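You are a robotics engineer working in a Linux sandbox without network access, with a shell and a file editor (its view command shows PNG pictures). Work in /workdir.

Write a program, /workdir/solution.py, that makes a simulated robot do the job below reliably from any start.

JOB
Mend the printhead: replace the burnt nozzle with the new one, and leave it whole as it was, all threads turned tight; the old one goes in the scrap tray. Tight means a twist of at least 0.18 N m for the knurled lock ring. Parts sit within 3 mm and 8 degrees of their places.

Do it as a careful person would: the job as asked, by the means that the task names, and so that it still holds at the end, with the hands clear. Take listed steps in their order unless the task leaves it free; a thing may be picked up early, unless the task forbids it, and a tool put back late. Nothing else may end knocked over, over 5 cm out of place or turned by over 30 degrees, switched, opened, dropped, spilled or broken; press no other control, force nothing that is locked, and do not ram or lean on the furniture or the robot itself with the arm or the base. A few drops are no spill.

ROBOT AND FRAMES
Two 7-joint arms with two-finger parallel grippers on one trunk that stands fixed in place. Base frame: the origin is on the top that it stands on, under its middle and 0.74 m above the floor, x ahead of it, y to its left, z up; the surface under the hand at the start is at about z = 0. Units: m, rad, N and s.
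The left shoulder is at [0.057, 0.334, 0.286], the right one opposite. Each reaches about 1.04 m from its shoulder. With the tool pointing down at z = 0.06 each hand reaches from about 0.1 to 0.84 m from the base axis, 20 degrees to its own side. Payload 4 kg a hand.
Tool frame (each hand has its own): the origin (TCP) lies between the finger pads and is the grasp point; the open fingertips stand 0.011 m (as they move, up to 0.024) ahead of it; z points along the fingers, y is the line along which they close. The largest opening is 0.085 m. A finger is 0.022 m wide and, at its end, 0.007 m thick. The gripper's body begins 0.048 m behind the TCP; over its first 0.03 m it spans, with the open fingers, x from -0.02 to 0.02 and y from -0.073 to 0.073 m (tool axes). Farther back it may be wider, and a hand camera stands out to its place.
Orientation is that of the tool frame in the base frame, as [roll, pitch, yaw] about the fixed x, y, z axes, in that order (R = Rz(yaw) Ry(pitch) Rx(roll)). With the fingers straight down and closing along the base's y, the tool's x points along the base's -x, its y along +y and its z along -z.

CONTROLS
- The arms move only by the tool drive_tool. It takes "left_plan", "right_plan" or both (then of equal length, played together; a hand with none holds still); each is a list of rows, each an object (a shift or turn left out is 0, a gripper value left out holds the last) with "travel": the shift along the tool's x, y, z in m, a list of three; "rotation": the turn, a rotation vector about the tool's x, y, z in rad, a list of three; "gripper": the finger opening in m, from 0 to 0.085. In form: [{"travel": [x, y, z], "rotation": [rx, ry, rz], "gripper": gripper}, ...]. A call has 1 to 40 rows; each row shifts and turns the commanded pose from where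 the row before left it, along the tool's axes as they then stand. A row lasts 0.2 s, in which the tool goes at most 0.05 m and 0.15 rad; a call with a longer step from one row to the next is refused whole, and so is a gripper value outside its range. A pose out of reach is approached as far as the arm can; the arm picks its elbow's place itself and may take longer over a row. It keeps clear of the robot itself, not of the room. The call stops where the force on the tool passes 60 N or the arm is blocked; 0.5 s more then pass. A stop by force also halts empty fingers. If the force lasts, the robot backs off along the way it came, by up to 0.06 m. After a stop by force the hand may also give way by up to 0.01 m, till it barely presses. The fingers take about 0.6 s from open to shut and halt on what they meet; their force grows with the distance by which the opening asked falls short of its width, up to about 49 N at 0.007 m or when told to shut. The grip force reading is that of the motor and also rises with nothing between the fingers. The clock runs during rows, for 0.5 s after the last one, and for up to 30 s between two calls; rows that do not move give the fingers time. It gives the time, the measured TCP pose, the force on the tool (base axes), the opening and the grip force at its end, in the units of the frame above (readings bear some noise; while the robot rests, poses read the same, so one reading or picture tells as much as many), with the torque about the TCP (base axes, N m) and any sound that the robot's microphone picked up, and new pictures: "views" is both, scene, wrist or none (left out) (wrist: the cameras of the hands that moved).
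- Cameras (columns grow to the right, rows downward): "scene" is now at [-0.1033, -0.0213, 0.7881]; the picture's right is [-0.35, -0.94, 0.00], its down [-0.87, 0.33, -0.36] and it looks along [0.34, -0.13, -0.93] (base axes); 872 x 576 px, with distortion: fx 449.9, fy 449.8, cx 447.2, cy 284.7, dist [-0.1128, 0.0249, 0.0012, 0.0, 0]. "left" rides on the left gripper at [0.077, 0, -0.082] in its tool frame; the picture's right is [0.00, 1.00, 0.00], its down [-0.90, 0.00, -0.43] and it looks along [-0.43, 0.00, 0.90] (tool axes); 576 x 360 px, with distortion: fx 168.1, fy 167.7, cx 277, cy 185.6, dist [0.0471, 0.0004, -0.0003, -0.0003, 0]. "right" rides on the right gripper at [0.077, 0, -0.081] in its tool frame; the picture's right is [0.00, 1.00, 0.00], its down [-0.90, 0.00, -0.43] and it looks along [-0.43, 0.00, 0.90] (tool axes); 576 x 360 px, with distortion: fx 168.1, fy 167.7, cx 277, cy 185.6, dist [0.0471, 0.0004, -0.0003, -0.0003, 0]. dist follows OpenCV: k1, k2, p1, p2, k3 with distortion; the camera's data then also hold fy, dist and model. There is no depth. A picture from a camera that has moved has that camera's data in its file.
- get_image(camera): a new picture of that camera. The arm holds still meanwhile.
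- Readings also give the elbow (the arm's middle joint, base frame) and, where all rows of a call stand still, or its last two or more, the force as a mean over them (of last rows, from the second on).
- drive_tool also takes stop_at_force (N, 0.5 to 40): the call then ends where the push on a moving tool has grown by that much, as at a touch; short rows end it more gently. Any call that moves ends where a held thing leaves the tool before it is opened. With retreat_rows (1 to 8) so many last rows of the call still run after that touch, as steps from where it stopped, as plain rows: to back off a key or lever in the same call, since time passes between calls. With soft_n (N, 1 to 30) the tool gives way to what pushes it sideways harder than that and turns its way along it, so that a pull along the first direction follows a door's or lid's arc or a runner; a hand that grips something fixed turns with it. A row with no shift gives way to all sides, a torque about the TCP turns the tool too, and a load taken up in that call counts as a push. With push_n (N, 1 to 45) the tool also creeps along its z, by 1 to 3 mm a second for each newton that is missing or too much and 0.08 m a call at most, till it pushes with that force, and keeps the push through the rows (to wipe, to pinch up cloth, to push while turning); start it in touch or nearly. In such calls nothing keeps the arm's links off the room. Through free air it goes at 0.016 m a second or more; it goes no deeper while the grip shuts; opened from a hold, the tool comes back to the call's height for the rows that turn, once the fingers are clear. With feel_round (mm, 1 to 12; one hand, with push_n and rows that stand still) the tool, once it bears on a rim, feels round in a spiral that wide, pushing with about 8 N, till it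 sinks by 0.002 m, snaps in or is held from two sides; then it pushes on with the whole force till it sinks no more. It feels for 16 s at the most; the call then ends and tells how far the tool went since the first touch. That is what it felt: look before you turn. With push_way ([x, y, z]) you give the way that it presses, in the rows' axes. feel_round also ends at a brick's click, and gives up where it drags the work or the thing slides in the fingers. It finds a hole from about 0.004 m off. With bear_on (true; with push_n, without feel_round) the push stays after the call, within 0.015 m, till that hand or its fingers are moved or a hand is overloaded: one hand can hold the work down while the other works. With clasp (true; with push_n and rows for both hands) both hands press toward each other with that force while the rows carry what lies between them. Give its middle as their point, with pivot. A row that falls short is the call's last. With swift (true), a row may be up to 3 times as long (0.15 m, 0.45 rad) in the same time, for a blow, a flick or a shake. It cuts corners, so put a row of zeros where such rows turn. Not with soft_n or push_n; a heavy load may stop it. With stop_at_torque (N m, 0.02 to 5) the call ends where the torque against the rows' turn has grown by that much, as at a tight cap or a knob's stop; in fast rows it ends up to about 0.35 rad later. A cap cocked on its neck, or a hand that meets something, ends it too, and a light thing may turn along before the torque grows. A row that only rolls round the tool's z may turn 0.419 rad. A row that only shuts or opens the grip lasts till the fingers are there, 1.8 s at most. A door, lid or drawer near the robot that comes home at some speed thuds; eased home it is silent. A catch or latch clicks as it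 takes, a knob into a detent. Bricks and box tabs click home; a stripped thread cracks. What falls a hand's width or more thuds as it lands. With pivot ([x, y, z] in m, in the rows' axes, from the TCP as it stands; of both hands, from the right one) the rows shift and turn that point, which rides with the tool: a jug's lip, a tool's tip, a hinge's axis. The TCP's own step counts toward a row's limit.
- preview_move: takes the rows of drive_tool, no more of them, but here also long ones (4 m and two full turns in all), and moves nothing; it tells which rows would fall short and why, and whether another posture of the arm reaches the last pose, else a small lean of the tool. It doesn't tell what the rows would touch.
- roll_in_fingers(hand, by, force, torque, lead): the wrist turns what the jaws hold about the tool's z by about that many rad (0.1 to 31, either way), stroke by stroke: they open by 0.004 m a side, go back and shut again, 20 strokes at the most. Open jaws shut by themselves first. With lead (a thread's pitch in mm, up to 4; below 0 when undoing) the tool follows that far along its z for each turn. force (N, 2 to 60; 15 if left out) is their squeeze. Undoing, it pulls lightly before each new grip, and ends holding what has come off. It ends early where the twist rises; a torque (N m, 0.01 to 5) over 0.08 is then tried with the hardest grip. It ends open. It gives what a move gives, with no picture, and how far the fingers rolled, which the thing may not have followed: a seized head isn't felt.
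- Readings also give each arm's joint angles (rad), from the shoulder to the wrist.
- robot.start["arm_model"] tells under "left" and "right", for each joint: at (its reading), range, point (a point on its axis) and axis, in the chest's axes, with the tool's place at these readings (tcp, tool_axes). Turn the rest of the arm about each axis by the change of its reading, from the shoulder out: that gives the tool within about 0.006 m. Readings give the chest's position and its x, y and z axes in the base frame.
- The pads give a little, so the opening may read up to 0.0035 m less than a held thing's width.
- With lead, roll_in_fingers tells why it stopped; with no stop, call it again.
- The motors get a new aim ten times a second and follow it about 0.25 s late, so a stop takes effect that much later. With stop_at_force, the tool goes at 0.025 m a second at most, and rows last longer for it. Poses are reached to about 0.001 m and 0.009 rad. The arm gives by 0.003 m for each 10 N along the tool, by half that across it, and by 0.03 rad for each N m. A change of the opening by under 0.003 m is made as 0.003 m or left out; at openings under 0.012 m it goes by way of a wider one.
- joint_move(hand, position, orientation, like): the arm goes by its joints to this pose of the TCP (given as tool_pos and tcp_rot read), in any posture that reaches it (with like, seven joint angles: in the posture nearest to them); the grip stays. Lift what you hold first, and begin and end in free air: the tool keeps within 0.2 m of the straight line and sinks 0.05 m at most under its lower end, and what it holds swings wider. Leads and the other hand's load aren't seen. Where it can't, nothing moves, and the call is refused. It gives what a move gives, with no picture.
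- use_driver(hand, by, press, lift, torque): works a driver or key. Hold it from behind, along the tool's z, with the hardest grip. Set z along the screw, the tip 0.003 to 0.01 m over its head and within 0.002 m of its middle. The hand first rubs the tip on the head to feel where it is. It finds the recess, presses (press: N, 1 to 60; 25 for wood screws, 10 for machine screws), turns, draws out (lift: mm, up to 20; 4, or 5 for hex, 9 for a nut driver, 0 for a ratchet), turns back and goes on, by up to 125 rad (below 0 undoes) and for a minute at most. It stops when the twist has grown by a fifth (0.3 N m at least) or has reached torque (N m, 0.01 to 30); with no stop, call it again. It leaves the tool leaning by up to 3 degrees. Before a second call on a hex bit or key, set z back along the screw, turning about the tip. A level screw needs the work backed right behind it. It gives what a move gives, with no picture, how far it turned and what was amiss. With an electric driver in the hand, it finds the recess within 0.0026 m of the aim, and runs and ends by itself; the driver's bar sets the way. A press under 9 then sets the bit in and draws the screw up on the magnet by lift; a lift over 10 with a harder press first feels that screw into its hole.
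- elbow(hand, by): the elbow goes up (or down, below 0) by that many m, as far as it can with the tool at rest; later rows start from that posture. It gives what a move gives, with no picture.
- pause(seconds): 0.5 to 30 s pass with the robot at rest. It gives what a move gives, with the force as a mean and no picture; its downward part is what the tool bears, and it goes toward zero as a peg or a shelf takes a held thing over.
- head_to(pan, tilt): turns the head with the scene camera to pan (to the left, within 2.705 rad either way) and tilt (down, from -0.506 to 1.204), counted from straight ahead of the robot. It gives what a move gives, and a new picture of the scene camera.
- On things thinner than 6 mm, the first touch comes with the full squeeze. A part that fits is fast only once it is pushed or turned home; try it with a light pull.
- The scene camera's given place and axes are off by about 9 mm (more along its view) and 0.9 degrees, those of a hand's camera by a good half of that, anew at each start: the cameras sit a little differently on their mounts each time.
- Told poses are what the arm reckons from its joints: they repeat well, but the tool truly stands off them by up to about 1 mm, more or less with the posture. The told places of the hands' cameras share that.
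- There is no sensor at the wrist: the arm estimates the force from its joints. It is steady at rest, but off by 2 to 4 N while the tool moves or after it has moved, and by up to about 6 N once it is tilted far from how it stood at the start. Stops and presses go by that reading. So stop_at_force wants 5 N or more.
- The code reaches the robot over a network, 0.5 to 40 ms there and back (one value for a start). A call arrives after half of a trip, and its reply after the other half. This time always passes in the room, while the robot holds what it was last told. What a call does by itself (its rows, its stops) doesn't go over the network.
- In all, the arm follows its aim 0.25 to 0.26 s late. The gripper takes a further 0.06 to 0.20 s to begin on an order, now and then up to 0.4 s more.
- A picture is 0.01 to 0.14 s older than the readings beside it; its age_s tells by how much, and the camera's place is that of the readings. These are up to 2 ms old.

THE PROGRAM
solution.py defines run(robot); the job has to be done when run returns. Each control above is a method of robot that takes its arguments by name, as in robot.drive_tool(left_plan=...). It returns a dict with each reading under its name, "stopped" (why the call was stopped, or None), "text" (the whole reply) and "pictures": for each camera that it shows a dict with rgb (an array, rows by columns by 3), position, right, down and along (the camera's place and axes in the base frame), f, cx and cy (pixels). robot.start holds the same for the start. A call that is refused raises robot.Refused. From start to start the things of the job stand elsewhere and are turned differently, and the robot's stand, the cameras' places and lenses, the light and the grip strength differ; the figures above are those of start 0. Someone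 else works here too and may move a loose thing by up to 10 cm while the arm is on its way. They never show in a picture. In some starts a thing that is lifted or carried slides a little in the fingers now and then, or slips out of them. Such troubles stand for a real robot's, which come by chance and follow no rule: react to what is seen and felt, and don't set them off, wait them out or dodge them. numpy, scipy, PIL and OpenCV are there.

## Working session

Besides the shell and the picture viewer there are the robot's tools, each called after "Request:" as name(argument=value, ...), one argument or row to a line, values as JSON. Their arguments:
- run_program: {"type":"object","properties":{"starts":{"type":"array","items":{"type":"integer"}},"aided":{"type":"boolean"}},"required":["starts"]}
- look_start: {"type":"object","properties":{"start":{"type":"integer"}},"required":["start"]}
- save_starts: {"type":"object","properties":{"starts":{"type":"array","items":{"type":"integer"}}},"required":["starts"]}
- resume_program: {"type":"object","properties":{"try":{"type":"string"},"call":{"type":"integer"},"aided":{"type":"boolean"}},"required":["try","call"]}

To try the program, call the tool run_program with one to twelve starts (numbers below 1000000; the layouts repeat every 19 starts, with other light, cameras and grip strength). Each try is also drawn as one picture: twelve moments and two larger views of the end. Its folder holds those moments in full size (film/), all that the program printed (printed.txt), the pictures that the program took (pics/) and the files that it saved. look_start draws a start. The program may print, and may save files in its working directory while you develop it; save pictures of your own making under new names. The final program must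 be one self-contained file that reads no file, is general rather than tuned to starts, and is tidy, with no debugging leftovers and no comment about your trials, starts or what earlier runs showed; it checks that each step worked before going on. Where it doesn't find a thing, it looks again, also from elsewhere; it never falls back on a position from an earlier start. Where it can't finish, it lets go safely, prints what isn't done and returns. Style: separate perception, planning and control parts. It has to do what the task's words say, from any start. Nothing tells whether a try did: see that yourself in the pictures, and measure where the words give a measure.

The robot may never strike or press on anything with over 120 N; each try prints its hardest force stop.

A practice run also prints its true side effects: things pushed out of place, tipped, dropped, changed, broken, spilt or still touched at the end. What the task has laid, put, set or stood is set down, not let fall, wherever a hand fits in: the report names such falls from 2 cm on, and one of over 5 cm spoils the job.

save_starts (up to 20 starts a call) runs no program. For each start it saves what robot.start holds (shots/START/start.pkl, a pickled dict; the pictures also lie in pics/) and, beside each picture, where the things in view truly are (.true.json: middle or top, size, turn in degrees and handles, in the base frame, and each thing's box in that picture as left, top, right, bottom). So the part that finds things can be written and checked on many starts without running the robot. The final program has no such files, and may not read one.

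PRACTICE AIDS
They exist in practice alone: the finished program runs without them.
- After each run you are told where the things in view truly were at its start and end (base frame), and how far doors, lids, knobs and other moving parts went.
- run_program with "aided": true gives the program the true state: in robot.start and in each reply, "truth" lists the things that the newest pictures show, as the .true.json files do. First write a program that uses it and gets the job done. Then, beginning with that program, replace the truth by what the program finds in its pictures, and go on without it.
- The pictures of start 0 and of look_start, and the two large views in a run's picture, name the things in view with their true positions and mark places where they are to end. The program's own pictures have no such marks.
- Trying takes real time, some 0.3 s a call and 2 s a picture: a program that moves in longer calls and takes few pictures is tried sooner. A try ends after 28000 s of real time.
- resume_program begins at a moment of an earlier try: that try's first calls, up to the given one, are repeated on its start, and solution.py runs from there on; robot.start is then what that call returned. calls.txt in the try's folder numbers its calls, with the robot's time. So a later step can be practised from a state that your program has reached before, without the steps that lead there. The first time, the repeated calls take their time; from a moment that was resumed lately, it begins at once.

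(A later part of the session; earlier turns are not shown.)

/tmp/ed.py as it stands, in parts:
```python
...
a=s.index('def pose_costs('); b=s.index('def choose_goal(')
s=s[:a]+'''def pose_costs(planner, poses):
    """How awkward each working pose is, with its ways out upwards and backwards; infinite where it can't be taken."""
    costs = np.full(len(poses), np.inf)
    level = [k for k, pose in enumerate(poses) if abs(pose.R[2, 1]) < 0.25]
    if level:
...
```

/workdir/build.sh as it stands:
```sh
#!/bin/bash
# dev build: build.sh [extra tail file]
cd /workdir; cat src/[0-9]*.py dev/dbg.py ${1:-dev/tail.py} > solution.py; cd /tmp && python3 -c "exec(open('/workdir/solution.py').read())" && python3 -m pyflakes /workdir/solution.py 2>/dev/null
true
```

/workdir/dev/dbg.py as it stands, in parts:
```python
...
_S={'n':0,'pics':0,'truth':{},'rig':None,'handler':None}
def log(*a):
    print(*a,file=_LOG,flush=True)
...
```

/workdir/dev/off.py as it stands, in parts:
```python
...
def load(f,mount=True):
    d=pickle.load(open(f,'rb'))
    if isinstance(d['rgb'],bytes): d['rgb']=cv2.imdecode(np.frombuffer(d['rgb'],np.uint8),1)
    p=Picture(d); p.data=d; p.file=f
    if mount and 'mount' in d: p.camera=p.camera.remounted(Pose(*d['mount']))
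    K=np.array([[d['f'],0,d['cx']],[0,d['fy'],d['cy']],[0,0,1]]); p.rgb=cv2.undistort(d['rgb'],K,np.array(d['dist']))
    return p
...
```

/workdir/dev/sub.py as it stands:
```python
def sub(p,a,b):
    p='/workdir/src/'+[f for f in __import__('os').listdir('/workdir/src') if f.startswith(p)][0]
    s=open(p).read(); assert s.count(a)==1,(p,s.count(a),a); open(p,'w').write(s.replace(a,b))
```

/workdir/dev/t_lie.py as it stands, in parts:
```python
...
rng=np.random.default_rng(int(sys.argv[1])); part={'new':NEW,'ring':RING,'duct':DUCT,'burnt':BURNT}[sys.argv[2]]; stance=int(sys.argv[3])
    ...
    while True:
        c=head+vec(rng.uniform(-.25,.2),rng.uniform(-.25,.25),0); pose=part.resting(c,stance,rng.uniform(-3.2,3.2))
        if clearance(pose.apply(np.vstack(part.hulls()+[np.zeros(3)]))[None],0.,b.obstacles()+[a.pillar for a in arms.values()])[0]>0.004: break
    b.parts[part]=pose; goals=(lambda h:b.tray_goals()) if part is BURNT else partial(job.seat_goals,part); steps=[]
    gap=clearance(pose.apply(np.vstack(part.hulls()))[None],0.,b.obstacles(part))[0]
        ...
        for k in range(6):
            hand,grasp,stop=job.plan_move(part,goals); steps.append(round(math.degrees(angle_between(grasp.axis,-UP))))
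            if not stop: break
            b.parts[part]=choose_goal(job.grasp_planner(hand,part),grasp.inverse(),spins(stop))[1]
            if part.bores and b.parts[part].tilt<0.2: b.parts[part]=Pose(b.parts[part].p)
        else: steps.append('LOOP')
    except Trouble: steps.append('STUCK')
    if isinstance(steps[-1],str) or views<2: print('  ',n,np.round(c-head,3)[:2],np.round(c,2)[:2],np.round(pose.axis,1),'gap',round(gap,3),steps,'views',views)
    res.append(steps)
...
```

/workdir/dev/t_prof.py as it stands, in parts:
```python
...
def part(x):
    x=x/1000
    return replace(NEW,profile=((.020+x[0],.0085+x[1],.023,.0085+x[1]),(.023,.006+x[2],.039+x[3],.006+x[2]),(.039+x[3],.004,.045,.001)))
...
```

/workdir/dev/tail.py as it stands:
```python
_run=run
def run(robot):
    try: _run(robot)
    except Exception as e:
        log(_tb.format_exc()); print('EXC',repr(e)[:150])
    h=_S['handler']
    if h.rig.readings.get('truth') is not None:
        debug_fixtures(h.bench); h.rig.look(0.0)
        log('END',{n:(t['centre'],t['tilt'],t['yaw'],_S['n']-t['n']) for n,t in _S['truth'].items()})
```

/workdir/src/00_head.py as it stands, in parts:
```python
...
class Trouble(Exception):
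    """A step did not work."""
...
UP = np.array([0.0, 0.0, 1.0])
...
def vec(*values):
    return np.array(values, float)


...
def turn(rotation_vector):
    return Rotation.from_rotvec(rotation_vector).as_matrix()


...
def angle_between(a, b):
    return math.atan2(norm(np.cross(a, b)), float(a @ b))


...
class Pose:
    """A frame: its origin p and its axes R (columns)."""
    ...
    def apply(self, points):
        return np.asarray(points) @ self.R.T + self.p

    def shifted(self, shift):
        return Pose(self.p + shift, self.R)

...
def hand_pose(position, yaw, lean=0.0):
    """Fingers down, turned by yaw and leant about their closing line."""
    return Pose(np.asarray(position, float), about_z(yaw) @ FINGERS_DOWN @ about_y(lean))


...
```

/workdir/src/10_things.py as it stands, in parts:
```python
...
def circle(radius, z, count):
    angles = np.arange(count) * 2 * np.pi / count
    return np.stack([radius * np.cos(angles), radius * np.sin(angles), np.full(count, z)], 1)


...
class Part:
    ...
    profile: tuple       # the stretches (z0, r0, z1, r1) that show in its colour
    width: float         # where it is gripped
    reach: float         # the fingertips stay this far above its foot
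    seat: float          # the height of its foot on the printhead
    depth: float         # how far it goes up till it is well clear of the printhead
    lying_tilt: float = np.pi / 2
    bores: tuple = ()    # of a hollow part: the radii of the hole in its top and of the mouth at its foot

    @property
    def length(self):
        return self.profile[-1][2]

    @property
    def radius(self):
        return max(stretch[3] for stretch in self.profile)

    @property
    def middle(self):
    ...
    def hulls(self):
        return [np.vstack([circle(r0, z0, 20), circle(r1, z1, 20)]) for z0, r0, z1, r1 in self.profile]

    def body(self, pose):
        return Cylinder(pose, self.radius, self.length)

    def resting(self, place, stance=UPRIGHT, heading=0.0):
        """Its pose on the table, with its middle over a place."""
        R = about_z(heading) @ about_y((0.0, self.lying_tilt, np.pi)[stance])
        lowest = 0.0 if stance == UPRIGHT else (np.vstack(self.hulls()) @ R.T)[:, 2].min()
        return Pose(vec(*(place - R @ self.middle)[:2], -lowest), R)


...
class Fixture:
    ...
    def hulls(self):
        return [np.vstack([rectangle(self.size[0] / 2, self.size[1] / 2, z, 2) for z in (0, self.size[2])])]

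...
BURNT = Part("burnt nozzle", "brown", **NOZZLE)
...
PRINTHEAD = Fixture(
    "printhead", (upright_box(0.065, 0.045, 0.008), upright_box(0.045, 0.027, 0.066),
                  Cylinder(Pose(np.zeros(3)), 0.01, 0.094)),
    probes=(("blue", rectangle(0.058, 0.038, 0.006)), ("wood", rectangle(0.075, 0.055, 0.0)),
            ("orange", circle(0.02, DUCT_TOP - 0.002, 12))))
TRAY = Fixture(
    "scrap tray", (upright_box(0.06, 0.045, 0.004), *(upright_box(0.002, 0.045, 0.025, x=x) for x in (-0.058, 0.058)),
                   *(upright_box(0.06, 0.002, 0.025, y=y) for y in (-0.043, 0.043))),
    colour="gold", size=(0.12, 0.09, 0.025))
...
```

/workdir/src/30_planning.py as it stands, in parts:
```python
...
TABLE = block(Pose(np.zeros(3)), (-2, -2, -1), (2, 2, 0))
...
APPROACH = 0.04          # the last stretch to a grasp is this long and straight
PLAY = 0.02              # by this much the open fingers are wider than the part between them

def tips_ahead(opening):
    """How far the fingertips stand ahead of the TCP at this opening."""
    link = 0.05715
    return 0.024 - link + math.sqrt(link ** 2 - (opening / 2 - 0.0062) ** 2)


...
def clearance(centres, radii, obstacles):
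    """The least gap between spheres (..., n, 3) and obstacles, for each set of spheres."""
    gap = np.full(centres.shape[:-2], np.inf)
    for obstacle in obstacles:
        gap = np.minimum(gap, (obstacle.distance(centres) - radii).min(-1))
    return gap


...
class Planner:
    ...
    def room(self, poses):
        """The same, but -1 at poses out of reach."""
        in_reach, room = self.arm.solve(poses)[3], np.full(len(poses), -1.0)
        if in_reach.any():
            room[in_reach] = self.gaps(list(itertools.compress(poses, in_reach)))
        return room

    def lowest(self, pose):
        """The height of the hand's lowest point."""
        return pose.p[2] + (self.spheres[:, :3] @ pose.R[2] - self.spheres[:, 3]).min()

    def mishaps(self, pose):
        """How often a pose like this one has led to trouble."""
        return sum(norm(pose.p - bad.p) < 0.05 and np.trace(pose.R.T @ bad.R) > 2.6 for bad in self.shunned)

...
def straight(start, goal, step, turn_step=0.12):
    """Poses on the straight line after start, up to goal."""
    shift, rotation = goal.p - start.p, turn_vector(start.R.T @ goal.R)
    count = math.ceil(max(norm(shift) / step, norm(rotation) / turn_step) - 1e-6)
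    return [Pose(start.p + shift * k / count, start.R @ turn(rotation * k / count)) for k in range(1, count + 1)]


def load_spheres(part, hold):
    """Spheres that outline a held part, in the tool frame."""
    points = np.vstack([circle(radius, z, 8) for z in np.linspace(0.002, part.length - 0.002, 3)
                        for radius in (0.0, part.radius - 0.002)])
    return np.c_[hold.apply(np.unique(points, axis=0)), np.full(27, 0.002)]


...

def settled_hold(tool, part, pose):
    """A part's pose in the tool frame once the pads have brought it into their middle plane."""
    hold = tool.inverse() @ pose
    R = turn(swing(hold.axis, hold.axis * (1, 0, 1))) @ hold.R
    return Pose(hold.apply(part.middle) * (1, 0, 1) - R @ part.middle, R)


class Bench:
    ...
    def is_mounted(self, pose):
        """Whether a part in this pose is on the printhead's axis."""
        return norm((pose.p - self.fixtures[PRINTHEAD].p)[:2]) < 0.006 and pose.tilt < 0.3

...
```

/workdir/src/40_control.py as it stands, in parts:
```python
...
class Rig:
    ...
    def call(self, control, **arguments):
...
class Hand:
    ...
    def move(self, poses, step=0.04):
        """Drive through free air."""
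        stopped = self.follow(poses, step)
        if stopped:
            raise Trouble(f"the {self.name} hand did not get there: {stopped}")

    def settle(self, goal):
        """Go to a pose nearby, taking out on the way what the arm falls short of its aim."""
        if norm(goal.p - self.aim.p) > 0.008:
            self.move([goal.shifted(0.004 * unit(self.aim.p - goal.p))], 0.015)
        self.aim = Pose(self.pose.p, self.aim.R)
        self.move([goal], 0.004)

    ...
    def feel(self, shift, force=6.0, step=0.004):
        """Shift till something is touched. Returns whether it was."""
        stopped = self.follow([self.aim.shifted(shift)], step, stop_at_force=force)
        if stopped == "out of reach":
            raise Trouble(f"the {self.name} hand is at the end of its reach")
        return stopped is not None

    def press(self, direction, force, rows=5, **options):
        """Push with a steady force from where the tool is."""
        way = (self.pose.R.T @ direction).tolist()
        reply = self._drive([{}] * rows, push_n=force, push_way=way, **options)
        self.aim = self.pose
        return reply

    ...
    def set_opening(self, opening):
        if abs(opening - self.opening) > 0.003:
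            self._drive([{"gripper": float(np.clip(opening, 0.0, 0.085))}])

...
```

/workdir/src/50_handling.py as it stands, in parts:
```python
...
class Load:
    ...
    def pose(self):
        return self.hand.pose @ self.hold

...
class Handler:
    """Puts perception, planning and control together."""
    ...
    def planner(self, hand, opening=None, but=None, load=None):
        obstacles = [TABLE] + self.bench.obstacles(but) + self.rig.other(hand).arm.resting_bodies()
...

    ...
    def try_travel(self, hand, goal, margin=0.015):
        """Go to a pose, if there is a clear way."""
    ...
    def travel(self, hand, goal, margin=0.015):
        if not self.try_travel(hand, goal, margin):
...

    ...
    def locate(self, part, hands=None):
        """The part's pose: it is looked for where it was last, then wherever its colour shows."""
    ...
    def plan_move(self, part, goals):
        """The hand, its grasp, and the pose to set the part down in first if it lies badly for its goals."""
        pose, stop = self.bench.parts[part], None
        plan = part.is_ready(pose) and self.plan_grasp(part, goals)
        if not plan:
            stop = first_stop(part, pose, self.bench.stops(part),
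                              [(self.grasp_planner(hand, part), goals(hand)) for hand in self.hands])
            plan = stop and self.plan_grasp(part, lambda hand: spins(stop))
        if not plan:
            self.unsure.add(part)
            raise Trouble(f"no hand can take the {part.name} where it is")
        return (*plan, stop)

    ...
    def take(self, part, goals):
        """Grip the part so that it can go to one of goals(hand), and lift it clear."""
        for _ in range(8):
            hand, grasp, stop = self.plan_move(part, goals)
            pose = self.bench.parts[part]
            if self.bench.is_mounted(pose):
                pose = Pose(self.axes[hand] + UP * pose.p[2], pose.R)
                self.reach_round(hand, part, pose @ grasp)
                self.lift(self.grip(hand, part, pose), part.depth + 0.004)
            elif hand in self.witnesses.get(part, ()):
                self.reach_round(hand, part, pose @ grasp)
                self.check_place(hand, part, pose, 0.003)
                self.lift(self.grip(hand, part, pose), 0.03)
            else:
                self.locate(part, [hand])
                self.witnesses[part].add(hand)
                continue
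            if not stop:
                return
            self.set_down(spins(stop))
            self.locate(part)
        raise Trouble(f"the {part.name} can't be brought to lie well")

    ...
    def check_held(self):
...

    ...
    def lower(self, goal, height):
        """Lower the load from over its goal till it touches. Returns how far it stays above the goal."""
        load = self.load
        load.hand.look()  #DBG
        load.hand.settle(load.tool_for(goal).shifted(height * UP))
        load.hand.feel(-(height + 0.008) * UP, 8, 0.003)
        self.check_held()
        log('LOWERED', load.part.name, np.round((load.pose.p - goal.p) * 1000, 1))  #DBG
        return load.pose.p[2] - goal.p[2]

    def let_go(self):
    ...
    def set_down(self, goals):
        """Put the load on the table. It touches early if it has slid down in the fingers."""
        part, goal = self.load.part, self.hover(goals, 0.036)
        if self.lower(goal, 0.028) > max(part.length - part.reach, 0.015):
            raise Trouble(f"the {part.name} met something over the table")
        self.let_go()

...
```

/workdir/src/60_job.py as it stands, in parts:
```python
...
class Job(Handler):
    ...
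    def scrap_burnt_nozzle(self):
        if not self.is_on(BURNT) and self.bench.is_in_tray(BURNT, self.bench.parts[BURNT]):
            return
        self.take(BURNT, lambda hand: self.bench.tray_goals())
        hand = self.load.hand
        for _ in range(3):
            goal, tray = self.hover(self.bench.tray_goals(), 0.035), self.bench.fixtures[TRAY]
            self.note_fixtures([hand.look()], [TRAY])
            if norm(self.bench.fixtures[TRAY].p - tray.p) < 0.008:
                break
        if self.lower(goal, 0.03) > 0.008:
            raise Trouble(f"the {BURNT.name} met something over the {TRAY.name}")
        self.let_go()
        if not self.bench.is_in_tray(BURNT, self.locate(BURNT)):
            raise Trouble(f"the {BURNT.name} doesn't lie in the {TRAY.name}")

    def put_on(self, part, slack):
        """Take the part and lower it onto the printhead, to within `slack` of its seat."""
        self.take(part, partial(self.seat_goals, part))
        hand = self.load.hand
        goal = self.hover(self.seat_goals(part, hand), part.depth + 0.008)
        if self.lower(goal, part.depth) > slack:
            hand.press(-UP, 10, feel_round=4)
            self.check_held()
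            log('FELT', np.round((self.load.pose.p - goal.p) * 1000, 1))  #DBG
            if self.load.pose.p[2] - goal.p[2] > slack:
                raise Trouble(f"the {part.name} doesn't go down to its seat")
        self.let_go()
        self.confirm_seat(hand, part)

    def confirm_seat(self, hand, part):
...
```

```bash
cd /workdir && python3 - <<'E'
exec(open('dev/sub.py').read())
sub('60','''        if self.lower(goal, part.depth) > slack:
            hand.press(-UP, 10, feel_round=4)
            self.check_held()
            log('FELT', np.round((self.load.pose.p - goal.p) * 1000, 1))  #DBG
            if self.load.pose.p[2] - goal.p[2] > slack:
                raise Trouble(f"the {part.name} doesn't go down to its seat")
''','''        self.lower(goal, part.depth)
        for search in ({}, {"feel_round": 4}):
            if self.load.height_over(goal) > slack:
                hand.press(-UP, 10, **search)
                self.check_held()
                log('FELT', search, np.round((self.load.pose.p - goal.p) * 1000, 1))  #DBG
        if self.load.height_over(goal) > slack:
            raise Trouble(f"the {part.name} doesn't go down to its seat")
''')
sub('60','''        if self.lower(goal, 0.03) > 0.008:
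''','''        self.lower(goal, 0.03)
        if self.load.height_over(goal) > 0.008:
''')
sub('50','''        if self.lower(goal, 0.028) > max(''','''        self.lower(goal, 0.028)
        if self.load.height_over(goal) > max(''')
sub('50','''till it touches. Returns how far it stays above the goal."""''','''till it touches."""''')
sub('50','''        return load.pose.p[2] - goal.p[2]
''','')
sub('50','''    @property
    def held(self):''','''    def height_over(self, pose):
        return self.pose.p[2] - pose.p[2]

    @property
    def held(self):''')
E
./build.sh; rm -rf runs/00*_start*/pics runs/01[0-8]_start*/pics; df -h /workdir | tail -1
```

```text
/dev/vda        252G  3.7G   78G   5% /
```

Request:
run_program(
  starts=[57,58,59,60,61,62,63,64,65,66,67,68],
  aided=true,
)

```text
start 57: the program ran to its end; ended at 545 s after 202 calls; force stops 0; side effects: none; picture: runs/025_start57/film.png
truly, at the start (base frame, m): new nozzle middle [0.158, 0.051, 0.023], turned -156.0 degrees; knurled lock ring middle [0.29, 0.065, 0.094], turned -90.0 degrees; fan duct middle [0.29, 0.065, 0.087], turned -90.0 degrees; burnt nozzle middle [0.29, 0.065, 0.097], turned -90.0 degrees; scrap tray top [0.29, -0.175, 0.004], turned -90.0 degrees; nozzle holder middle [0.27, 0.255, 0.014], turned -90.0 degrees; scrap tray middle [0.29, -0.175, 0.013], turned -90.0 degrees; printhead leaflet middle [0.622, -0.008, 0.133], turned -90.0 degrees
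truly, at the end (base frame, m): new nozzle middle [0.29, 0.065, 0.097], turned -172.0 degrees; knurled lock ring middle [0.29, 0.065, 0.094], turned -137.0 degrees; fan duct middle [0.29, 0.065, 0.087], turned -90.0 degrees; burnt nozzle middle [0.296, -0.183, 0.012], turned -138.0 degrees; scrap tray top [0.29, -0.175, 0.004], turned -90.0 degrees; nozzle holder middle [0.27, 0.255, 0.014], turned -90.0 degrees; scrap tray middle [0.29, -0.175, 0.013], turned -90.0 degrees
Done.

start 58: the program ran to its end; ended at 565 s after 208 calls; force stops 0; side effects: none; picture: runs/025_start58/film.png
truly, at the start (base frame, m): new nozzle middle [0.18, 0.06, 0.023], turned 156.0 degrees; knurled lock ring middle [0.34, 0.115, 0.094], turned -90.0 degrees; fan duct middle [0.34, 0.115, 0.087], turned -90.0 degrees; burnt nozzle middle [0.34, 0.115, 0.097], turned -90.0 degrees; scrap tray top [0.34, -0.125, 0.004], turned -90.0 degrees; nozzle holder middle [0.32, 0.305, 0.014], turned -90.0 degrees; printhead leaflet middle [0.653, 0.112, 0.133], turned -88.0 degrees; scrap tray middle [0.34, -0.125, 0.013], turned -90.0 degrees
truly, at the end (base frame, m): new nozzle middle [0.34, 0.115, 0.097], turned 140.0 degrees; fan duct middle [0.34, 0.115, 0.087], turned -90.0 degrees; burnt nozzle middle [0.34, -0.136, 0.012], turned -169.0 degrees; scrap tray top [0.34, -0.125, 0.004], turned -90.0 degrees; nozzle holder middle [0.32, 0.305, 0.014], turned -90.0 degrees; scrap tray middle [0.34, -0.125, 0.013], turned -90.0 degrees
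Done.

start 59: the program ran to its end; ended at 547 s after 204 calls; force stops 0; side effects: none; picture: runs/025_start59/film.png
truly, at the start (base frame, m): new nozzle middle [0.141, 0.274, 0.029], turned -74.0 degrees; knurled lock ring middle [0.29, 0.065, 0.094], turned -90.0 degrees; fan duct middle [0.29, 0.065, 0.087], turned -90.0 degrees; burnt nozzle middle [0.29, 0.065, 0.097], turned -90.0 degrees; scrap tray top [0.29, -0.175, 0.004], turned -90.0 degrees; printhead leaflet middle [0.478, 0.139, 0.133], turned -98.0 degrees; scrap tray middle [0.29, -0.175, 0.013], turned -90.0 degrees; nozzle holder middle [0.165, 0.244, 0.014], turned -108.0 degrees
truly, at the end (base frame, m): new nozzle middle [0.29, 0.065, 0.097], turned 2.0 degrees; knurled lock ring middle [0.29, 0.065, 0.094], turned 155.0 degrees; fan duct middle [0.29, 0.065, 0.087], turned -90.0 degrees; burnt nozzle middle [0.3, -0.178, 0.012], turned -100.0 degrees; scrap tray top [0.29, -0.175, 0.004], turned -90.0 degrees; printhead leaflet middle [0.478, 0.139, 0.133], turned -98.0 degrees; scrap tray middle [0.29, -0.175, 0.013], turned -90.0 degrees; nozzle holder middle [0.165, 0.244, 0.014], turned -109.0 degrees
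Done.

start 60: the program ran to its end; ended at 538 s after 198 calls; force stops 0; side effects: none; picture: runs/025_start60/film.png
truly, at the start (base frame, m): new nozzle middle [0.124, 0.27, 0.023], turned -169.0 degrees; fan duct middle [0.29, 0.115, 0.087], turned -90.0 degrees; burnt nozzle middle [0.29, 0.115, 0.097], turned -90.0 degrees; scrap tray top [0.29, -0.125, 0.004], turned -90.0 degrees; scrap tray middle [0.29, -0.125, 0.013], turned -90.0 degrees; printhead leaflet middle [0.495, 0.192, 0.133], turned -97.0 degrees; nozzle holder middle [0.27, 0.305, 0.014], turned -90.0 degrees
truly, at the end (base frame, m): new nozzle middle [0.29, 0.115, 0.097], turned -81.0 degrees; knurled lock ring middle [0.29, 0.115, 0.094], turned -145.0 degrees; fan duct middle [0.29, 0.115, 0.087], turned -89.0 degrees; burnt nozzle middle [0.295, -0.128, 0.012], turned -146.0 degrees; scrap tray top [0.29, -0.125, 0.004], turned -90.0 degrees; printhead leaflet middle [0.495, 0.192, 0.133], turned -97.0 degrees; nozzle holder middle [0.27, 0.305, 0.014], turned -90.0 degrees; scrap tray middle [0.29, -0.125, 0.013], turned -90.0 degrees
Done.

start 61: the program ran to its end; ended at 628 s after 238 calls; force stops 0; side effects: none; picture: runs/025_start61/film.png
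truly, at the start (base frame, m): new nozzle middle [0.281, -0.077, 0.023], turned -176.0 degrees; knurled lock ring middle [0.24, 0.065, 0.094], turned -90.0 degrees; fan duct middle [0.24, 0.065, 0.087], turned -90.0 degrees; burnt nozzle middle [0.24, 0.065, 0.097], turned -90.0 degrees; scrap tray top [0.24, -0.175, 0.004], turned -90.0 degrees; printhead leaflet middle [0.489, -0.027, 0.133], turned -82.0 degrees; nozzle holder middle [0.22, 0.255, 0.014], turned -90.0 degrees; scrap tray middle [0.24, -0.175, 0.013], turned -90.0 degrees
truly, at the end (base frame, m): new nozzle middle [0.24, 0.065, 0.097], turned -160.0 degrees; knurled lock ring middle [0.24, 0.065, 0.094], turned -8.0 degrees; fan duct middle [0.24, 0.065, 0.087], turned -90.0 degrees; burnt nozzle middle [0.236, -0.159, 0.012], turned 35.0 degrees; scrap tray top [0.24, -0.175, 0.004], turned -90.0 degrees; nozzle holder middle [0.22, 0.255, 0.014], turned -90.0 degrees; scrap tray middle [0.24, -0.175, 0.013], turned -90.0 degrees; printhead leaflet middle [0.489, -0.027, 0.133], turned -82.0 degrees
Trouble: there is no clear way for the right hand.
Done.

start 62: the program ran to its end; ended at 593 s after 208 calls; force stops 0; side effects: none; picture: runs/025_start62/film.png
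truly, at the start (base frame, m): new nozzle middle [0.115, 0.053, 0.023], turned 105.0 degrees; fan duct middle [0.29, -0.085, 0.087], turned -90.0 degrees; burnt nozzle middle [0.29, -0.085, 0.097], turned -90.0 degrees; scrap tray top [0.29, -0.325, 0.004], turned -90.0 degrees; printhead leaflet middle [0.511, -0.163, 0.133], turned -87.0 degrees; scrap tray middle [0.29, -0.325, 0.013], turned -90.0 degrees; nozzle holder middle [0.27, 0.105, 0.014], turned -90.0 degrees
truly, at the end (base frame, m): new nozzle middle [0.29, -0.085, 0.097], turned 74.0 degrees; knurled lock ring middle [0.29, -0.085, 0.094], turned -148.0 degrees; fan duct middle [0.29, -0.085, 0.087], turned -90.0 degrees; burnt nozzle middle [0.289, -0.327, 0.012], turned -35.0 degrees; scrap tray top [0.29, -0.325, 0.004], turned -90.0 degrees; scrap tray middle [0.29, -0.325, 0.013], turned -90.0 degrees; printhead leaflet middle [0.511, -0.163, 0.133], turned -87.0 degrees; nozzle holder middle [0.27, 0.105, 0.014], turned -90.0 degrees
Done.

start 63: the program ran to its end; ended at 539 s after 202 calls; force stops 0; side effects: none; picture: runs/025_start63/film.png
truly, at the start (base frame, m): new nozzle middle [0.249, 0.063, 0.023], turned -51.0 degrees; knurled lock ring middle [0.29, -0.035, 0.094], turned -90.0 degrees; fan duct middle [0.29, -0.035, 0.087], turned -90.0 degrees; burnt nozzle middle [0.29, -0.035, 0.097], turned -90.0 degrees; scrap tray top [0.29, -0.275, 0.004], turned -90.0 degrees; printhead leaflet middle [0.52, -0.037, 0.133], turned -105.0 degrees; scrap tray middle [0.29, -0.275, 0.013], turned -90.0 degrees; nozzle holder middle [0.27, 0.155, 0.014], turned -90.0 degrees
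truly, at the end (base frame, m): new nozzle middle [0.29, -0.035, 0.097], turned -51.0 degrees; knurled lock ring middle [0.29, -0.035, 0.094], turned -142.0 degrees; fan duct middle [0.29, -0.035, 0.087], turned -90.0 degrees; burnt nozzle middle [0.291, -0.273, 0.012], turned -34.0 degrees; scrap tray top [0.29, -0.275, 0.004], turned -90.0 degrees; scrap tray middle [0.29, -0.275, 0.013], turned -90.0 degrees; nozzle holder middle [0.27, 0.155, 0.014], turned -90.0 degrees
Done.

start 64: the program ran to its end; ended at 636 s after 240 calls; force stops 0; side effects: none; picture: runs/025_start64/film.png
truly, at the start (base frame, m): new nozzle middle [0.205, 0.293, 0.023], turned -159.0 degrees; fan duct middle [0.19, 0.015, 0.087], turned -90.0 degrees; burnt nozzle middle [0.19, 0.015, 0.097], turned -90.0 degrees; scrap tray top [0.19, -0.225, 0.004], turned -90.0 degrees; printhead leaflet middle [0.448, -0.069, 0.133], turned -90.0 degrees; scrap tray middle [0.19, -0.225, 0.013], turned -90.0 degrees; nozzle holder middle [0.17, 0.205, 0.014], turned -90.0 degrees
truly, at the end (base frame, m): new nozzle middle [0.19, 0.015, 0.097], turned 147.0 degrees; knurled lock ring middle [0.19, 0.015, 0.094], turned -167.0 degrees; fan duct middle [0.19, 0.015, 0.087], turned -90.0 degrees; burnt nozzle middle [0.193, -0.225, 0.012], turned -91.0 degrees; scrap tray top [0.19, -0.225, 0.004], turned -90.0 degrees; scrap tray middle [0.19, -0.225, 0.013], turned -90.0 degrees; printhead leaflet middle [0.448, -0.069, 0.133], turned -90.0 degrees; nozzle holder middle [0.17, 0.205, 0.014], turned -90.0 degrees
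Trouble: the right hand did not get there: stopped in row 6 (right hand): the held thing left the tool; the commanded pose is now the measured one.
Trouble: the right hand did not get there: stopped in row 8 (right hand): the held thing left the tool; the commanded pose is now the measured one.
Done.

start 65: the program ran to its end; ended at 561 s after 202 calls; force stops 0; side effects: none; picture: runs/025_start65/film.png
truly, at the start (base frame, m): new nozzle middle [0.124, -0.028, 0.023], turned -147.0 degrees; knurled lock ring middle [0.29, -0.035, 0.094], turned -90.0 degrees; fan duct middle [0.29, -0.035, 0.087], turned -90.0 degrees; burnt nozzle middle [0.29, -0.035, 0.097], turned -90.0 degrees; scrap tray top [0.29, -0.275, 0.004], turned -90.0 degrees; printhead leaflet middle [0.555, 0.033, 0.133], turned -87.0 degrees; nozzle holder middle [0.27, 0.155, 0.014], turned -90.0 degrees; scrap tray middle [0.29, -0.275, 0.013], turned -90.0 degrees
truly, at the end (base frame, m): new nozzle middle [0.29, -0.035, 0.097], turned -162.0 degrees; knurled lock ring middle [0.29, -0.035, 0.094], turned -147.0 degrees; fan duct middle [0.29, -0.035, 0.087], turned -90.0 degrees; burnt nozzle middle [0.287, -0.27, 0.012], turned 27.0 degrees; scrap tray top [0.29, -0.275, 0.004], turned -90.0 degrees; scrap tray middle [0.29, -0.275, 0.013], turned -90.0 degrees; nozzle holder middle [0.27, 0.155, 0.014], turned -90.0 degrees
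Done.

start 66: the program ran to its end; ended at 544 s after 201 calls; force stops 0; side effects: none; picture: runs/025_start66/film.png
truly, at the start (base frame, m): new nozzle middle [0.165, 0.196, 0.023], turned 133.0 degrees; fan duct middle [0.34, 0.115, 0.087], turned -90.0 degrees; burnt nozzle middle [0.34, 0.115, 0.097], turned -90.0 degrees; scrap tray top [0.34, -0.125, 0.004], turned -90.0 degrees; printhead leaflet middle [0.538, 0.143, 0.133], turned -96.0 degrees; scrap tray middle [0.34, -0.125, 0.013], turned -90.0 degrees; nozzle holder middle [0.32, 0.305, 0.014], turned -90.0 degrees
truly, at the end (base frame, m): new nozzle middle [0.34, 0.115, 0.097], turned 119.0 degrees; knurled lock ring middle [0.34, 0.115, 0.094], turned -137.0 degrees; fan duct middle [0.34, 0.115, 0.087], turned -90.0 degrees; burnt nozzle middle [0.35, -0.124, 0.012], turned -35.0 degrees; scrap tray top [0.34, -0.125, 0.004], turned -90.0 degrees; nozzle holder middle [0.32, 0.305, 0.014], turned -90.0 degrees; printhead leaflet middle [0.538, 0.143, 0.133], turned -96.0 degrees; scrap tray middle [0.34, -0.125, 0.013], turned -90.0 degrees
Done.

start 67: the program ran to its end; ended at 727 s after 272 calls; force stops 0; side effects: none; picture: runs/025_start67/film.png
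truly, at the start (base frame, m): new nozzle middle [0.275, -0.133, 0.023], turned 106.0 degrees; knurled lock ring middle [0.34, -0.035, 0.094], turned -90.0 degrees; fan duct middle [0.34, -0.035, 0.087], turned -90.0 degrees; burnt nozzle middle [0.34, -0.035, 0.097], turned -90.0 degrees; scrap tray top [0.34, -0.275, 0.004], turned -90.0 degrees; printhead leaflet middle [0.575, 0.076, 0.133], turned -89.0 degrees; scrap tray middle [0.34, -0.275, 0.013], turned -90.0 degrees; nozzle holder middle [0.32, 0.155, 0.014], turned -90.0 degrees
truly, at the end (base frame, m): new nozzle middle [0.34, -0.035, 0.097], turned 46.0 degrees; knurled lock ring middle [0.34, -0.035, 0.094], turned -133.0 degrees; fan duct middle [0.34, -0.035, 0.087], turned -91.0 degrees; burnt nozzle middle [0.335, -0.263, 0.012], turned -88.0 degrees; scrap tray top [0.34, -0.275, 0.004], turned -90.0 degrees; scrap tray middle [0.34, -0.275, 0.013], turned -90.0 degrees; nozzle holder middle [0.32, 0.155, 0.014], turned -90.0 degrees; printhead leaflet middle [0.575, 0.076, 0.133], turned -89.0 degrees
Trouble: the right hand did not get there: stopped in row 9 (right hand): the held thing left the tool; the commanded pose is now the measured one.
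Trouble: the left hand did not get there: stopped in row 34 (left hand): the held thing left the tool; the commanded pose is now the measured one.
Done.

start 68: the program ran to its end; ended at 570 s after 204 calls; force stops 0; side effects: none; picture: runs/025_start68/film.png
truly, at the start (base frame, m): new nozzle middle [0.075, 0.063, 0.023], turned -150.0 degrees; fan duct middle [0.19, -0.085, 0.087], turned -90.0 degrees; burnt nozzle middle [0.19, -0.085, 0.097], turned -90.0 degrees; scrap tray top [0.19, -0.325, 0.004], turned -90.0 degrees; printhead leaflet middle [0.482, -0.082, 0.133], turned -92.0 degrees
truly, at the end (base frame, m): new nozzle middle [0.19, -0.085, 0.097], turned -165.0 degrees; knurled lock ring middle [0.19, -0.085, 0.094], turned -109.0 degrees; fan duct middle [0.19, -0.085, 0.087], turned -89.0 degrees; burnt nozzle middle [0.187, -0.318, 0.012], turned -27.0 degrees; scrap tray top [0.19, -0.325, 0.004], turned -90.0 degrees; scrap tray middle [0.19, -0.325, 0.013], turned -90.0 degrees; printhead leaflet middle [0.482, -0.082, 0.133], turned -92.0 degrees
Done.
```

```bash
cd /workdir; P='^(TROUBLE|NOPATH|FELT|TIGHT)' W=230 dev/S 025 | grep -v "TIGHT the twist at the wrist rose to the torque asked for 1[89]" | grep -B1 -v "^==" | grep -v "^--"; grep -c TIGHT runs/025_start*/log.txt | tr '\n' ' '; echo; W=170 dev/L 025 61 "NOPATH" 14; grep -B14 NOPATH runs/025_start61/log.txt | grep -E "^(STEP|GRASP|LOCATED)|picture" | cut -c1-150
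```

```text
== runs/025_start60
FELT {} [-0.9  0.1  3. ]
== runs/025_start61
NOPATH right ([0.09, 0.031, 0.057], [1.33, 0.63, -0.0, 1.96, -0.28, 0.75, -0.58]) ([0.24, 0.071, 0.168], [1.17, 0.63, -0.0, 1.47, 0.04, 1.3, 0.12])
TROUBLE there is no clear way for the right hand
== runs/025_start64
TROUBLE the right hand did not get there: stopped in row 6 (right hand): the held thing left the tool; the commanded pose is now the measured one
TROUBLE the right hand did not get there: stopped in row 8 (right hand): the held thing left the tool; the commanded pose is now the measured one
== runs/025_start67
TROUBLE the right hand did not get there: stopped in row 9 (right hand): the held thing left the tool; the commanded pose is now the measured one
TROUBLE the left hand did not get there: stopped in row 34 (left hand): the held thing left the tool; the commanded pose is now the measured one
runs/025_start57/log.txt:1 runs/025_start58/log.txt:1 runs/025_start59/log.txt:1 runs/025_start60/log.txt:1 runs/025_start61/log.txt:1 runs/025_start62/log.txt:1 runs/025_start63/log.txt:1 runs/025_start64/log.txt:1 runs/025_start65/log.txt:1 runs/025_start66/log.txt:1 runs/025_start67/log.txt:1 runs/025_start68/log.txt:1 
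NOPATH right ([0.09, 0.031, 0.057], [1.33, 0.63, -0.0, 1.96, -0.28, 0.75, -0.58]) ([0.24, 0.071, 0.168], [1.17, 0.63, -0.0, 1.47, 0.04, 1.3, 0.12])
TROUBLE there is no clear way for the right hand
 #153 412.3 drive r n2 p 0.0903 0.0312 0.0777 F [0.2, 1.1, -1.3] w 0.0297 g 44.5 HOLDERR [ 0.8 -0.1 -0.2] tilt 0/0 
 #154 417.7 drive r n24 p 0.3181 0.2294 0.0649 F [1.5, 2.4, 1.0] w 0.0297 g 44.0 HOLDERR [-1. 0.7 0.4] tilt 1/0 
 #155 picture right lower
 #156 418.9 drive r n3 p 0.3154 0.2293 0.0559 F [0.1, 1.4, 0.9] w 0.0297 g 43.8 HOLDERR [-0.8 0.5 0.4] tilt 0/0 
 #157 421.9 drive r n12 sf8 p 0.3157 0.2297 0.0280 F [-0.5, 1.8, 1.3] w 0.0297 g 44.1 HOLDERR [-1.2 0.1 -0.4] tilt 0/0 ['TOUCH']
LOWERED lock ring [-0.8 0.3 -0.2]
 #158 422.8 drive r n1 p 0.3157 0.2296 0.0279 F [-0.4, 2.0, 1.0] w 0.0504 g 0.2 
 #159 423.9 drive r n3 p 0.3109 0.2379 0.0666 F [-1.4, 1.3, 1.1] w 0.0504 g 0.0 
 #160 427.0 drive r n12 p 0.3132 0.2244 0.0721 F [0.4, 3.0, -0.1] w 0.0504 g 0.1 
 #162 429.3 drive r n1 p 0.3131 0.2245 0.0720 F [1.0, 3.8, -0.2] w 0.0605 g 0.0 
 #163 picture right look_round
 #164 432.9 drive r n15 p 0.3186 0.2293 0.0717 F [-0.5, 0.9, -0.2] w 0.0605 g 0.1 
LOCATED lock ring 0.0850 0.0279 0.0065 tilt 0.0 head 0 | true [0.086, 0.028, 0.007] 0 -113.0 age 0 err [-1.  -0.1 -0.5]
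GRASP lock ring [('left', 1.25), ('right', 1.24)] (array([ 5.,  3., 27.]), 15)
  #150 picture right check_place
```

```bash
cd /workdir && python3 - <<'E'
import glob,re
n=0
for f in sorted(glob.glob('runs/0*_start*/log.txt')):
    if f[5:8]<'019': continue
    n+=1
    L=open(f).read().split('\n'); step=''
    for i,l in enumerate(L):
        if l.startswith('STEP'): step=l[5:22]
        if l.startswith('TROUBLE') and re.search("left the|isn't where|met some|didn't shut|doesn't go",l):
            prev=[x for x in L[:i] if x.startswith('  #') and ' p ' in x][-1]
            nxt=next((x for x in L[i:] if x.startswith('LOCATED')),'')
            print(f[5:-8].replace('start',''),'|',step,'|',re.search("left the|isn't where|met some|didn't shut|doesn't go",l).group(0),'|',[round(float(v),2) for v in re.search(r' p (\S+ \S+ \S+)',prev).group(1).split()],'->',re.sub(r'(\d\.\d{3})\d',r'\1',nxt[8:].split(' head')[0]))
print(n)
E
```

```text
019_5 | take the fan duct | left the | [0.17, -0.14, 0.11] -> fan duct 0.088 0.167 0.023 tilt 90.0
019_5 | unscrew the lock  | left the | [0.19, -0.21, 0.05] -> lock ring 0.154 -0.206 0.006 tilt 0.0
019_8 | put the new nozzl | left the | [0.23, -0.03, 0.17] -> new nozzle 0.234 -0.157 0.008 tilt 98.0
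020_16 | screw the lock ri | doesn't go | [0.34, -0.03, 0.12] -> lock ring 0.340 0.106 0.006 tilt 0.0
022_32 | put the new nozzl | isn't where | [0.25, 0.07, 0.11] -> new nozzle 0.290 0.114 0.096 tilt 1.2
022_37 | put the burnt noz | left the | [0.28, -0.05, 0.11] -> burnt nozzle 0.306 -0.093 0.008 tilt 98.0
022_37 | put the new nozzl | left the | [0.18, 0.32, 0.11] -> new nozzle 0.158 0.343 0.022 tilt 0.0
022_37 | put the new nozzl | left the | [0.2, 0.31, 0.12] -> new nozzle 0.209 0.321 0.008 tilt 98.0
022_43 | unscrew the lock  | left the | [0.21, -0.2, 0.06] -> lock ring 0.232 -0.224 0.006 tilt 0.0
022_46 | screw the lock ri | isn't where | [0.37, 0.1, 0.03] -> lock ring 0.368 0.104 0.007 tilt 22.9
022_46 | screw the lock ri | isn't where | [0.39, 0.09, 0.03] -> lock ring 0.388 0.085 0.007 tilt 23.4
022_46 | screw the lock ri | isn't where | [0.39, 0.09, 0.03] -> lock ring 0.387 0.085 0.007 tilt 24.6
022_46 | screw the lock ri | isn't where | [0.38, 0.09, 0.03] -> lock ring 0.387 0.085 0.007 tilt 23.5
022_46 | screw the lock ri | isn't where | [0.38, 0.08, 0.03] -> lock ring 0.390 0.083 0.007 tilt 24.0
022_49 | unscrew the lock  | left the | [0.27, 0.02, 0.11] -> lock ring 0.253 0.102 0.006 tilt 180.0
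022_49 | screw the lock ri | isn't where | [0.25, 0.11, 0.03] -> lock ring 0.254 0.101 0.007 tilt 20.7
022_49 | screw the lock ri | isn't where | [0.31, 0.06, 0.03] -> lock ring 0.311 0.056 0.007 tilt 20.7
023_44 | screw the lock ri | isn't where | [0.17, -0.04, 0.02] -> lock ring 0.205 0.044 0.006 tilt 0.0
023_47 | take the fan duct | left the | [0.23, 0.02, 0.11] -> fan duct 0.278 0.005 0.023 tilt 90.0
023_50 | take the fan duct | left the | [0.22, 0.06, 0.12] -> fan duct 0.202 -0.020 0.021 tilt 180.0
023_51 | put the new nozzl | left the | [0.29, 0.14, 0.11] -> new nozzle 0.290 0.114 0.094 tilt 2.5
025_64 | put the new nozzl | left the | [0.21, 0.26, 0.12] -> new nozzle 0.207 0.276 0.022 tilt 0.0
025_64 | screw the lock ri | left the | [0.29, 0.12, 0.06] -> lock ring 0.290 0.114 0.006 tilt 0.0
025_67 | put the new nozzl | left the | [0.31, -0.07, 0.17] -> new nozzle 0.290 -0.206 0.008 tilt 98.0
025_67 | put the new nozzl | left the | [0.23, -0.04, 0.15] -> new nozzle 0.283 -0.156 0.008 tilt 98.0
53
```

```bash
cd /workdir && python3 - <<'E'
exec(open('dev/sub.py').read())
sub('30','''def settled_hold(''','''def choose_sweep(planner, part, pose):
    """(cost, first pose, last pose) of the stroke by which shut fingers push the part to where it lies freest."""
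    points, best = pose.apply(np.vstack([*part.hulls(), np.zeros(3)])), (np.inf, None, None)
    middle, level = pose.apply(part.middle), max(points[:, 2].min(), 0) + 0.003
    obstacles = [obstacle for obstacle in planner.obstacles if obstacle is not TABLE]
    hands = [hand_pose(np.zeros(3), k * np.pi / 8, lean) for k in range(16) for lean in (0.0, 0.4, 0.8)]
    for way in circle(1, 0, 16):
        gaps = clearance(points + np.linspace(0, SWEEP - 0.005, 8)[:, None, None] * way, 0.0, obstacles)
        if gaps.min() < -0.003:
            continue
        behind = middle + (((points - middle) @ way).min() - 0.016) * way
        for hand in hands:
            first = hand.shifted(vec(*(behind - tips_ahead(0) * hand.axis)[:2], level - planner.lowest(hand)))
            last = first.shifted(SWEEP * way)
            cost = angle_between(hand.axis, -UP) + planner.mishaps(first) - 60 * min(gaps[-1], 0.06)
            stroke = [first.shifted(0.04 * UP), first, *straight(first, last, 0.015), last.shifted(0.04 * UP)]
            if cost < best[0] and planner.room(stroke).min() > 0.002 and planner.is_clear(first, part.body(pose)):
                best = (cost, first, last)
    return best


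def settled_hold(''')
sub('30','''    def lowest(self, pose):''','''    def is_clear(self, pose, body):
        return clearance(pose.apply(self.spheres[:, :3]), self.spheres[:, 3], [body]) > 0.001

    def lowest(self, pose):''')
sub('30','''PLAY = 0.02 ''','''SWEEP = 0.06             # the length of a stroke that pushes a part out of a tight place
PLAY = 0.02 ''')
sub('50','''        if not plan:
            self.unsure.add(part)
            raise Trouble(f"no hand can take the {part.name} where it is")
        return (*plan, stop)
''','''        return (*plan, stop) if plan else (None, None, None)

    def sweep(self, part):
        """Push a part that no hand can take to a freer place."""
        pose, self.witnesses = self.bench.parts[part], {}
        self.unsure.add(part)
        plans = [(*choose_sweep(self.planner(hand, 0.0, but=part), part, pose), hand) for hand in self.hands]
        _, first, last, hand = min(plans, key=lambda plan: plan[0])
        if not first:
            raise Trouble(f"no hand can take the {part.name} where it is")
        log('SWEEP', part.name, hand.name, np.round(first.p, 3), np.round(last.p, 3), np.round(first.axis, 2))  #DBG
        hand.set_opening(0.0)
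        self.travel(hand, first.shifted(0.04 * UP))
        hand.settle(first.shifted(0.035 * UP))
        if not hand.feel(-0.035 * UP, 8):
            hand.feel(last.p - first.p, 8)
        hand.move([hand.aim.shifted(0.04 * UP)], 0.015)
        self.locate(part)
''')
sub('50','''            if self.bench.is_mounted(pose):
                pose = Pose(self.axes''','''            if not hand:
                self.sweep(part)
                continue
            if self.bench.is_mounted(pose):
                pose = Pose(self.axes''')
s=open('dev/t_lie.py').read()
s=s.replace('''        c=head+vec(rng.uniform(-.25,.2),rng.uniform(-.25,.25),0); pose=part.resting(c,stance,rng.uniform(-3.2,3.2))
        if clearance(pose.apply(np.vstack(part.hulls()+[np.zeros(3)]))[None],0.,b.obstacles()+[a.pillar for a in arms.values()])[0]>0.004: break
''','''        src=vec(*T['new nozzle']['centre'][:2],0) if part is not BURNT else b.fixtures[TRAY].p
        c=head+rng.uniform()*(src-head); a=rng.uniform(0,6.3); hd=rng.uniform(-3.2,3.2); pose=None
        for k in np.arange(0,rng.uniform(0,.14),0.003):
            q=part.resting(c+k*vec(math.cos(a),math.sin(a),0),stance,hd)
            if clearance(q.apply(np.vstack(part.hulls()+[np.zeros(3)]))[None],0.,b.obstacles()+[a.pillar for a in arms.values()])[0]>0.0: pose=q
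            elif pose: break
        if pose: c=pose.p; break
''')
s=s.replace("hand,grasp,stop=job.plan_move(part,goals); ","""hand,grasp,stop=job.plan_move(part,goals)
            if not hand:
                _,f,l=min((choose_sweep(job.planner(h,0.,but=part),part,b.parts[part]) for h in job.hands),key=lambda e:e[0])
                if not f: raise Trouble()
                steps.append(-1); b.parts[part]=b.parts[part].shifted((l.p-f.p)*0.85); continue
            """).replace("or views<2:","or views<2 or -1 in steps:")
open('dev/t_lie.py','w').write(s)
E
export OMP_NUM_THREADS=1; (timeout 570 python3 dev/t_lie.py 1 new 1 3 > /tmp/a.txt 2>&1 &  timeout 570 python3 dev/t_lie.py 2 burnt 1 2 > /tmp/b.txt 2>&1; wait); cat /tmp/a.txt /tmp/b.txt
```

```text
   0 [-0.039  0.014] [0.25 0.08] [-0.6 -0.8 -0.1] gap 0.0 [-1, 90] views 3
   3 [-0.063  0.075] [0.23 0.19] [ 0.3 -0.9 -0.1] gap 0.001 [-1, 90] views 3
   4 [-0.007 -0.071] [ 0.23 -0.01] [ 1.  -0.1 -0.1] gap 0.0 [-1, 90] views 3
   14 [-0.068  0.001] [0.27 0.02] [ 0.3  0.9 -0.1] gap 0.005 [-1, 90, 45] views 3
   5 [-0.065  0.026] [ 0.22 -0.06] [ 0.3  0.9 -0.1] gap 0.002 [-1, 90] views 3
   7 [0.033 0.096] [0.22 0.11] [-0.7 -0.7 -0.1] gap 0.0 [-1, 90] views 3
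   9 [-0.078  0.007] [0.26 0.12] [ 0.7  0.7 -0.1] gap 0.001 [-1, 90] views 3
   11 [-0.147  0.163] [0.04 0.08] [ 0.7 -0.7 -0.1] gap 0.03 [-1, -1, -1, 90] views 3
   15 [0.062 0.012] [ 0.3  -0.07] [-0.3  0.9 -0.1] gap 0.001 [-1, 90] views 3
   6 [-0.025  0.1  ] [0.27 0.07] [-0.8 -0.6 -0.1] gap 0.008 [-1, 90] views 3
   10 [ 0.106 -0.059] [ 0.45 -0.09] [ 0.6  0.8 -0.1] gap 0.011 [-1, 90] views 3
   11 [-0.126  0.008] [ 0.06 -0.08] [ 0.9  0.4 -0.1] gap 0.039 [-1, 90] views 3
   15 [0.088 0.054] [ 0.33 -0.03] [-0.9 -0.3 -0.1] gap 0.001 [-1, 90] views 3
   16 [0.056 0.079] [0.4  0.04] [ 0.1 -1.  -0.1] gap 0.005 [-1, 90] views 3
   17 [-0.201  0.135] [0.09 0.25] [ 0.2 -1.  -0.1] gap 0.148 [-1, 90] views 3
['new', '1', '3'] 0 of 57 [ 0 39 16  1  1] 2.5
   1 [-0.04  -0.096] [0.3  0.02] [ 0.9  0.4 -0.1] gap 0.011 [-1, 90] views 3
   2 [-0.063 -0.155] [ 0.23 -0.09] [ 0.9 -0.5 -0.1] gap 0.002 ['STUCK'] views 3
   6 [-0.019 -0.188] [ 0.27 -0.22] [ 0.6  0.8 -0.1] gap 0.002 [-1, -1, 90] views 3
   9 [ 0.053 -0.039] [0.39 0.08] [ 0.3  1.  -0.1] gap 0.006 [-1, -1, 90] views 3
   11 [-0.023 -0.151] [ 0.17 -0.24] [ 0.8 -0.6 -0.1] gap 0.003 [-1, -1, -1, -1, -1, 90] views 3
   13 [-0.084 -0.233] [ 0.21 -0.12] [ 0.7  0.7 -0.1] gap 0.006 [-1, -1, 90] views 3
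   18 [-0.033 -0.098] [ 0.26 -0.03] [ 0.7  0.7 -0.1] gap 0.003 [-1, -1, 90] views 3
   0 [ 0.033 -0.148] [ 0.32 -0.08] [-0.9 -0.3 -0.1] gap 0.013 [-1, -1, 90] views 3
   1 [-0.002 -0.179] [ 0.34 -0.06] [-0.8  0.5 -0.1] gap 0.005 [-1, 90] views 3
   10 [ 0.022 -0.135] [ 0.36 -0.17] [-0.6 -0.8 -0.1] gap 0.009 [-1, -1, 90] views 3
   12 [ 0.018 -0.096] [0.36 0.02] [-1.   0.2 -0.1] gap 0.016 [-1, 90] views 3
   13 [-0.053 -0.169] [ 0.24 -0.05] [ 1.  -0.  -0.1] gap 0.002 ['STUCK'] views 3
   14 [ 0.035 -0.066] [ 0.38 -0.05] [-0.9 -0.4 -0.1] gap 0.002 [-1, 45] views 3
   15 [-0.029 -0.16 ] [ 0.21 -0.24] [ 1.  -0.2 -0.1] gap 0.007 [-1, -1, 90] views 3
   18 [-0.002 -0.13 ] [ 0.29 -0.06] [ 0.1 -1.  -0.1] gap 0.005 [-1, -1, 90] views 3
['burnt', '1', '2'] 2 of 38 [ 0 25  4  8  0  0  1] 6.8
```

```bash
cd /workdir && cat > dev/tail_drop.py <<'E'
_DROPS={'burnt nozzle':2,'new nozzle':2,'lock ring':1,'fan duct':1}
_hover=Handler.hover
def _drop_hover(self,goals,height):
    part,hand=self.load.part,self.load.hand
    if 'rng' not in _S: _S['rng']=np.random.default_rng(int(abs(self.axes[hand].sum())*1e9))
    rng=_S['rng']; head=self.bench.fixtures[PRINTHEAD].p
    if _DROPS[part.name]>0 and (not part.bores or rng.uniform()<0.35):
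        _DROPS[part.name]-=1
        for _ in range(300):
            c=head+vec(rng.uniform(-.17,.12),rng.uniform(-.22,.2),0)
            gap=clearance((c+0.004*UP)[None,None],0.,self.bench.obstacles(part))[0]
            if not 0.008<gap<0.06 or c[0]<0.1: continue
            R=turn(vec(*rng.normal(0,0.15,2),0))@hand.aim.R
            tool=Pose(c+UP*rng.uniform(0.085,0.15),R)
            if self.planner(hand,load=load_spheres(part,self.load.hold)).room([tool])[0]>0.01 and self.try_travel(hand,tool): break
        log('DROP',part.name,np.round(tool.p,3))
        hand.set_opening(part.width+0.02); self.rig.call('pause',seconds=2); self.check_held()
    return _hover(self,goals,height)
Handler.hover=_drop_hover
E
cat dev/tail.py >> dev/tail_drop.py; ./build.sh dev/tail_drop.py
```

```text
(no output)
```

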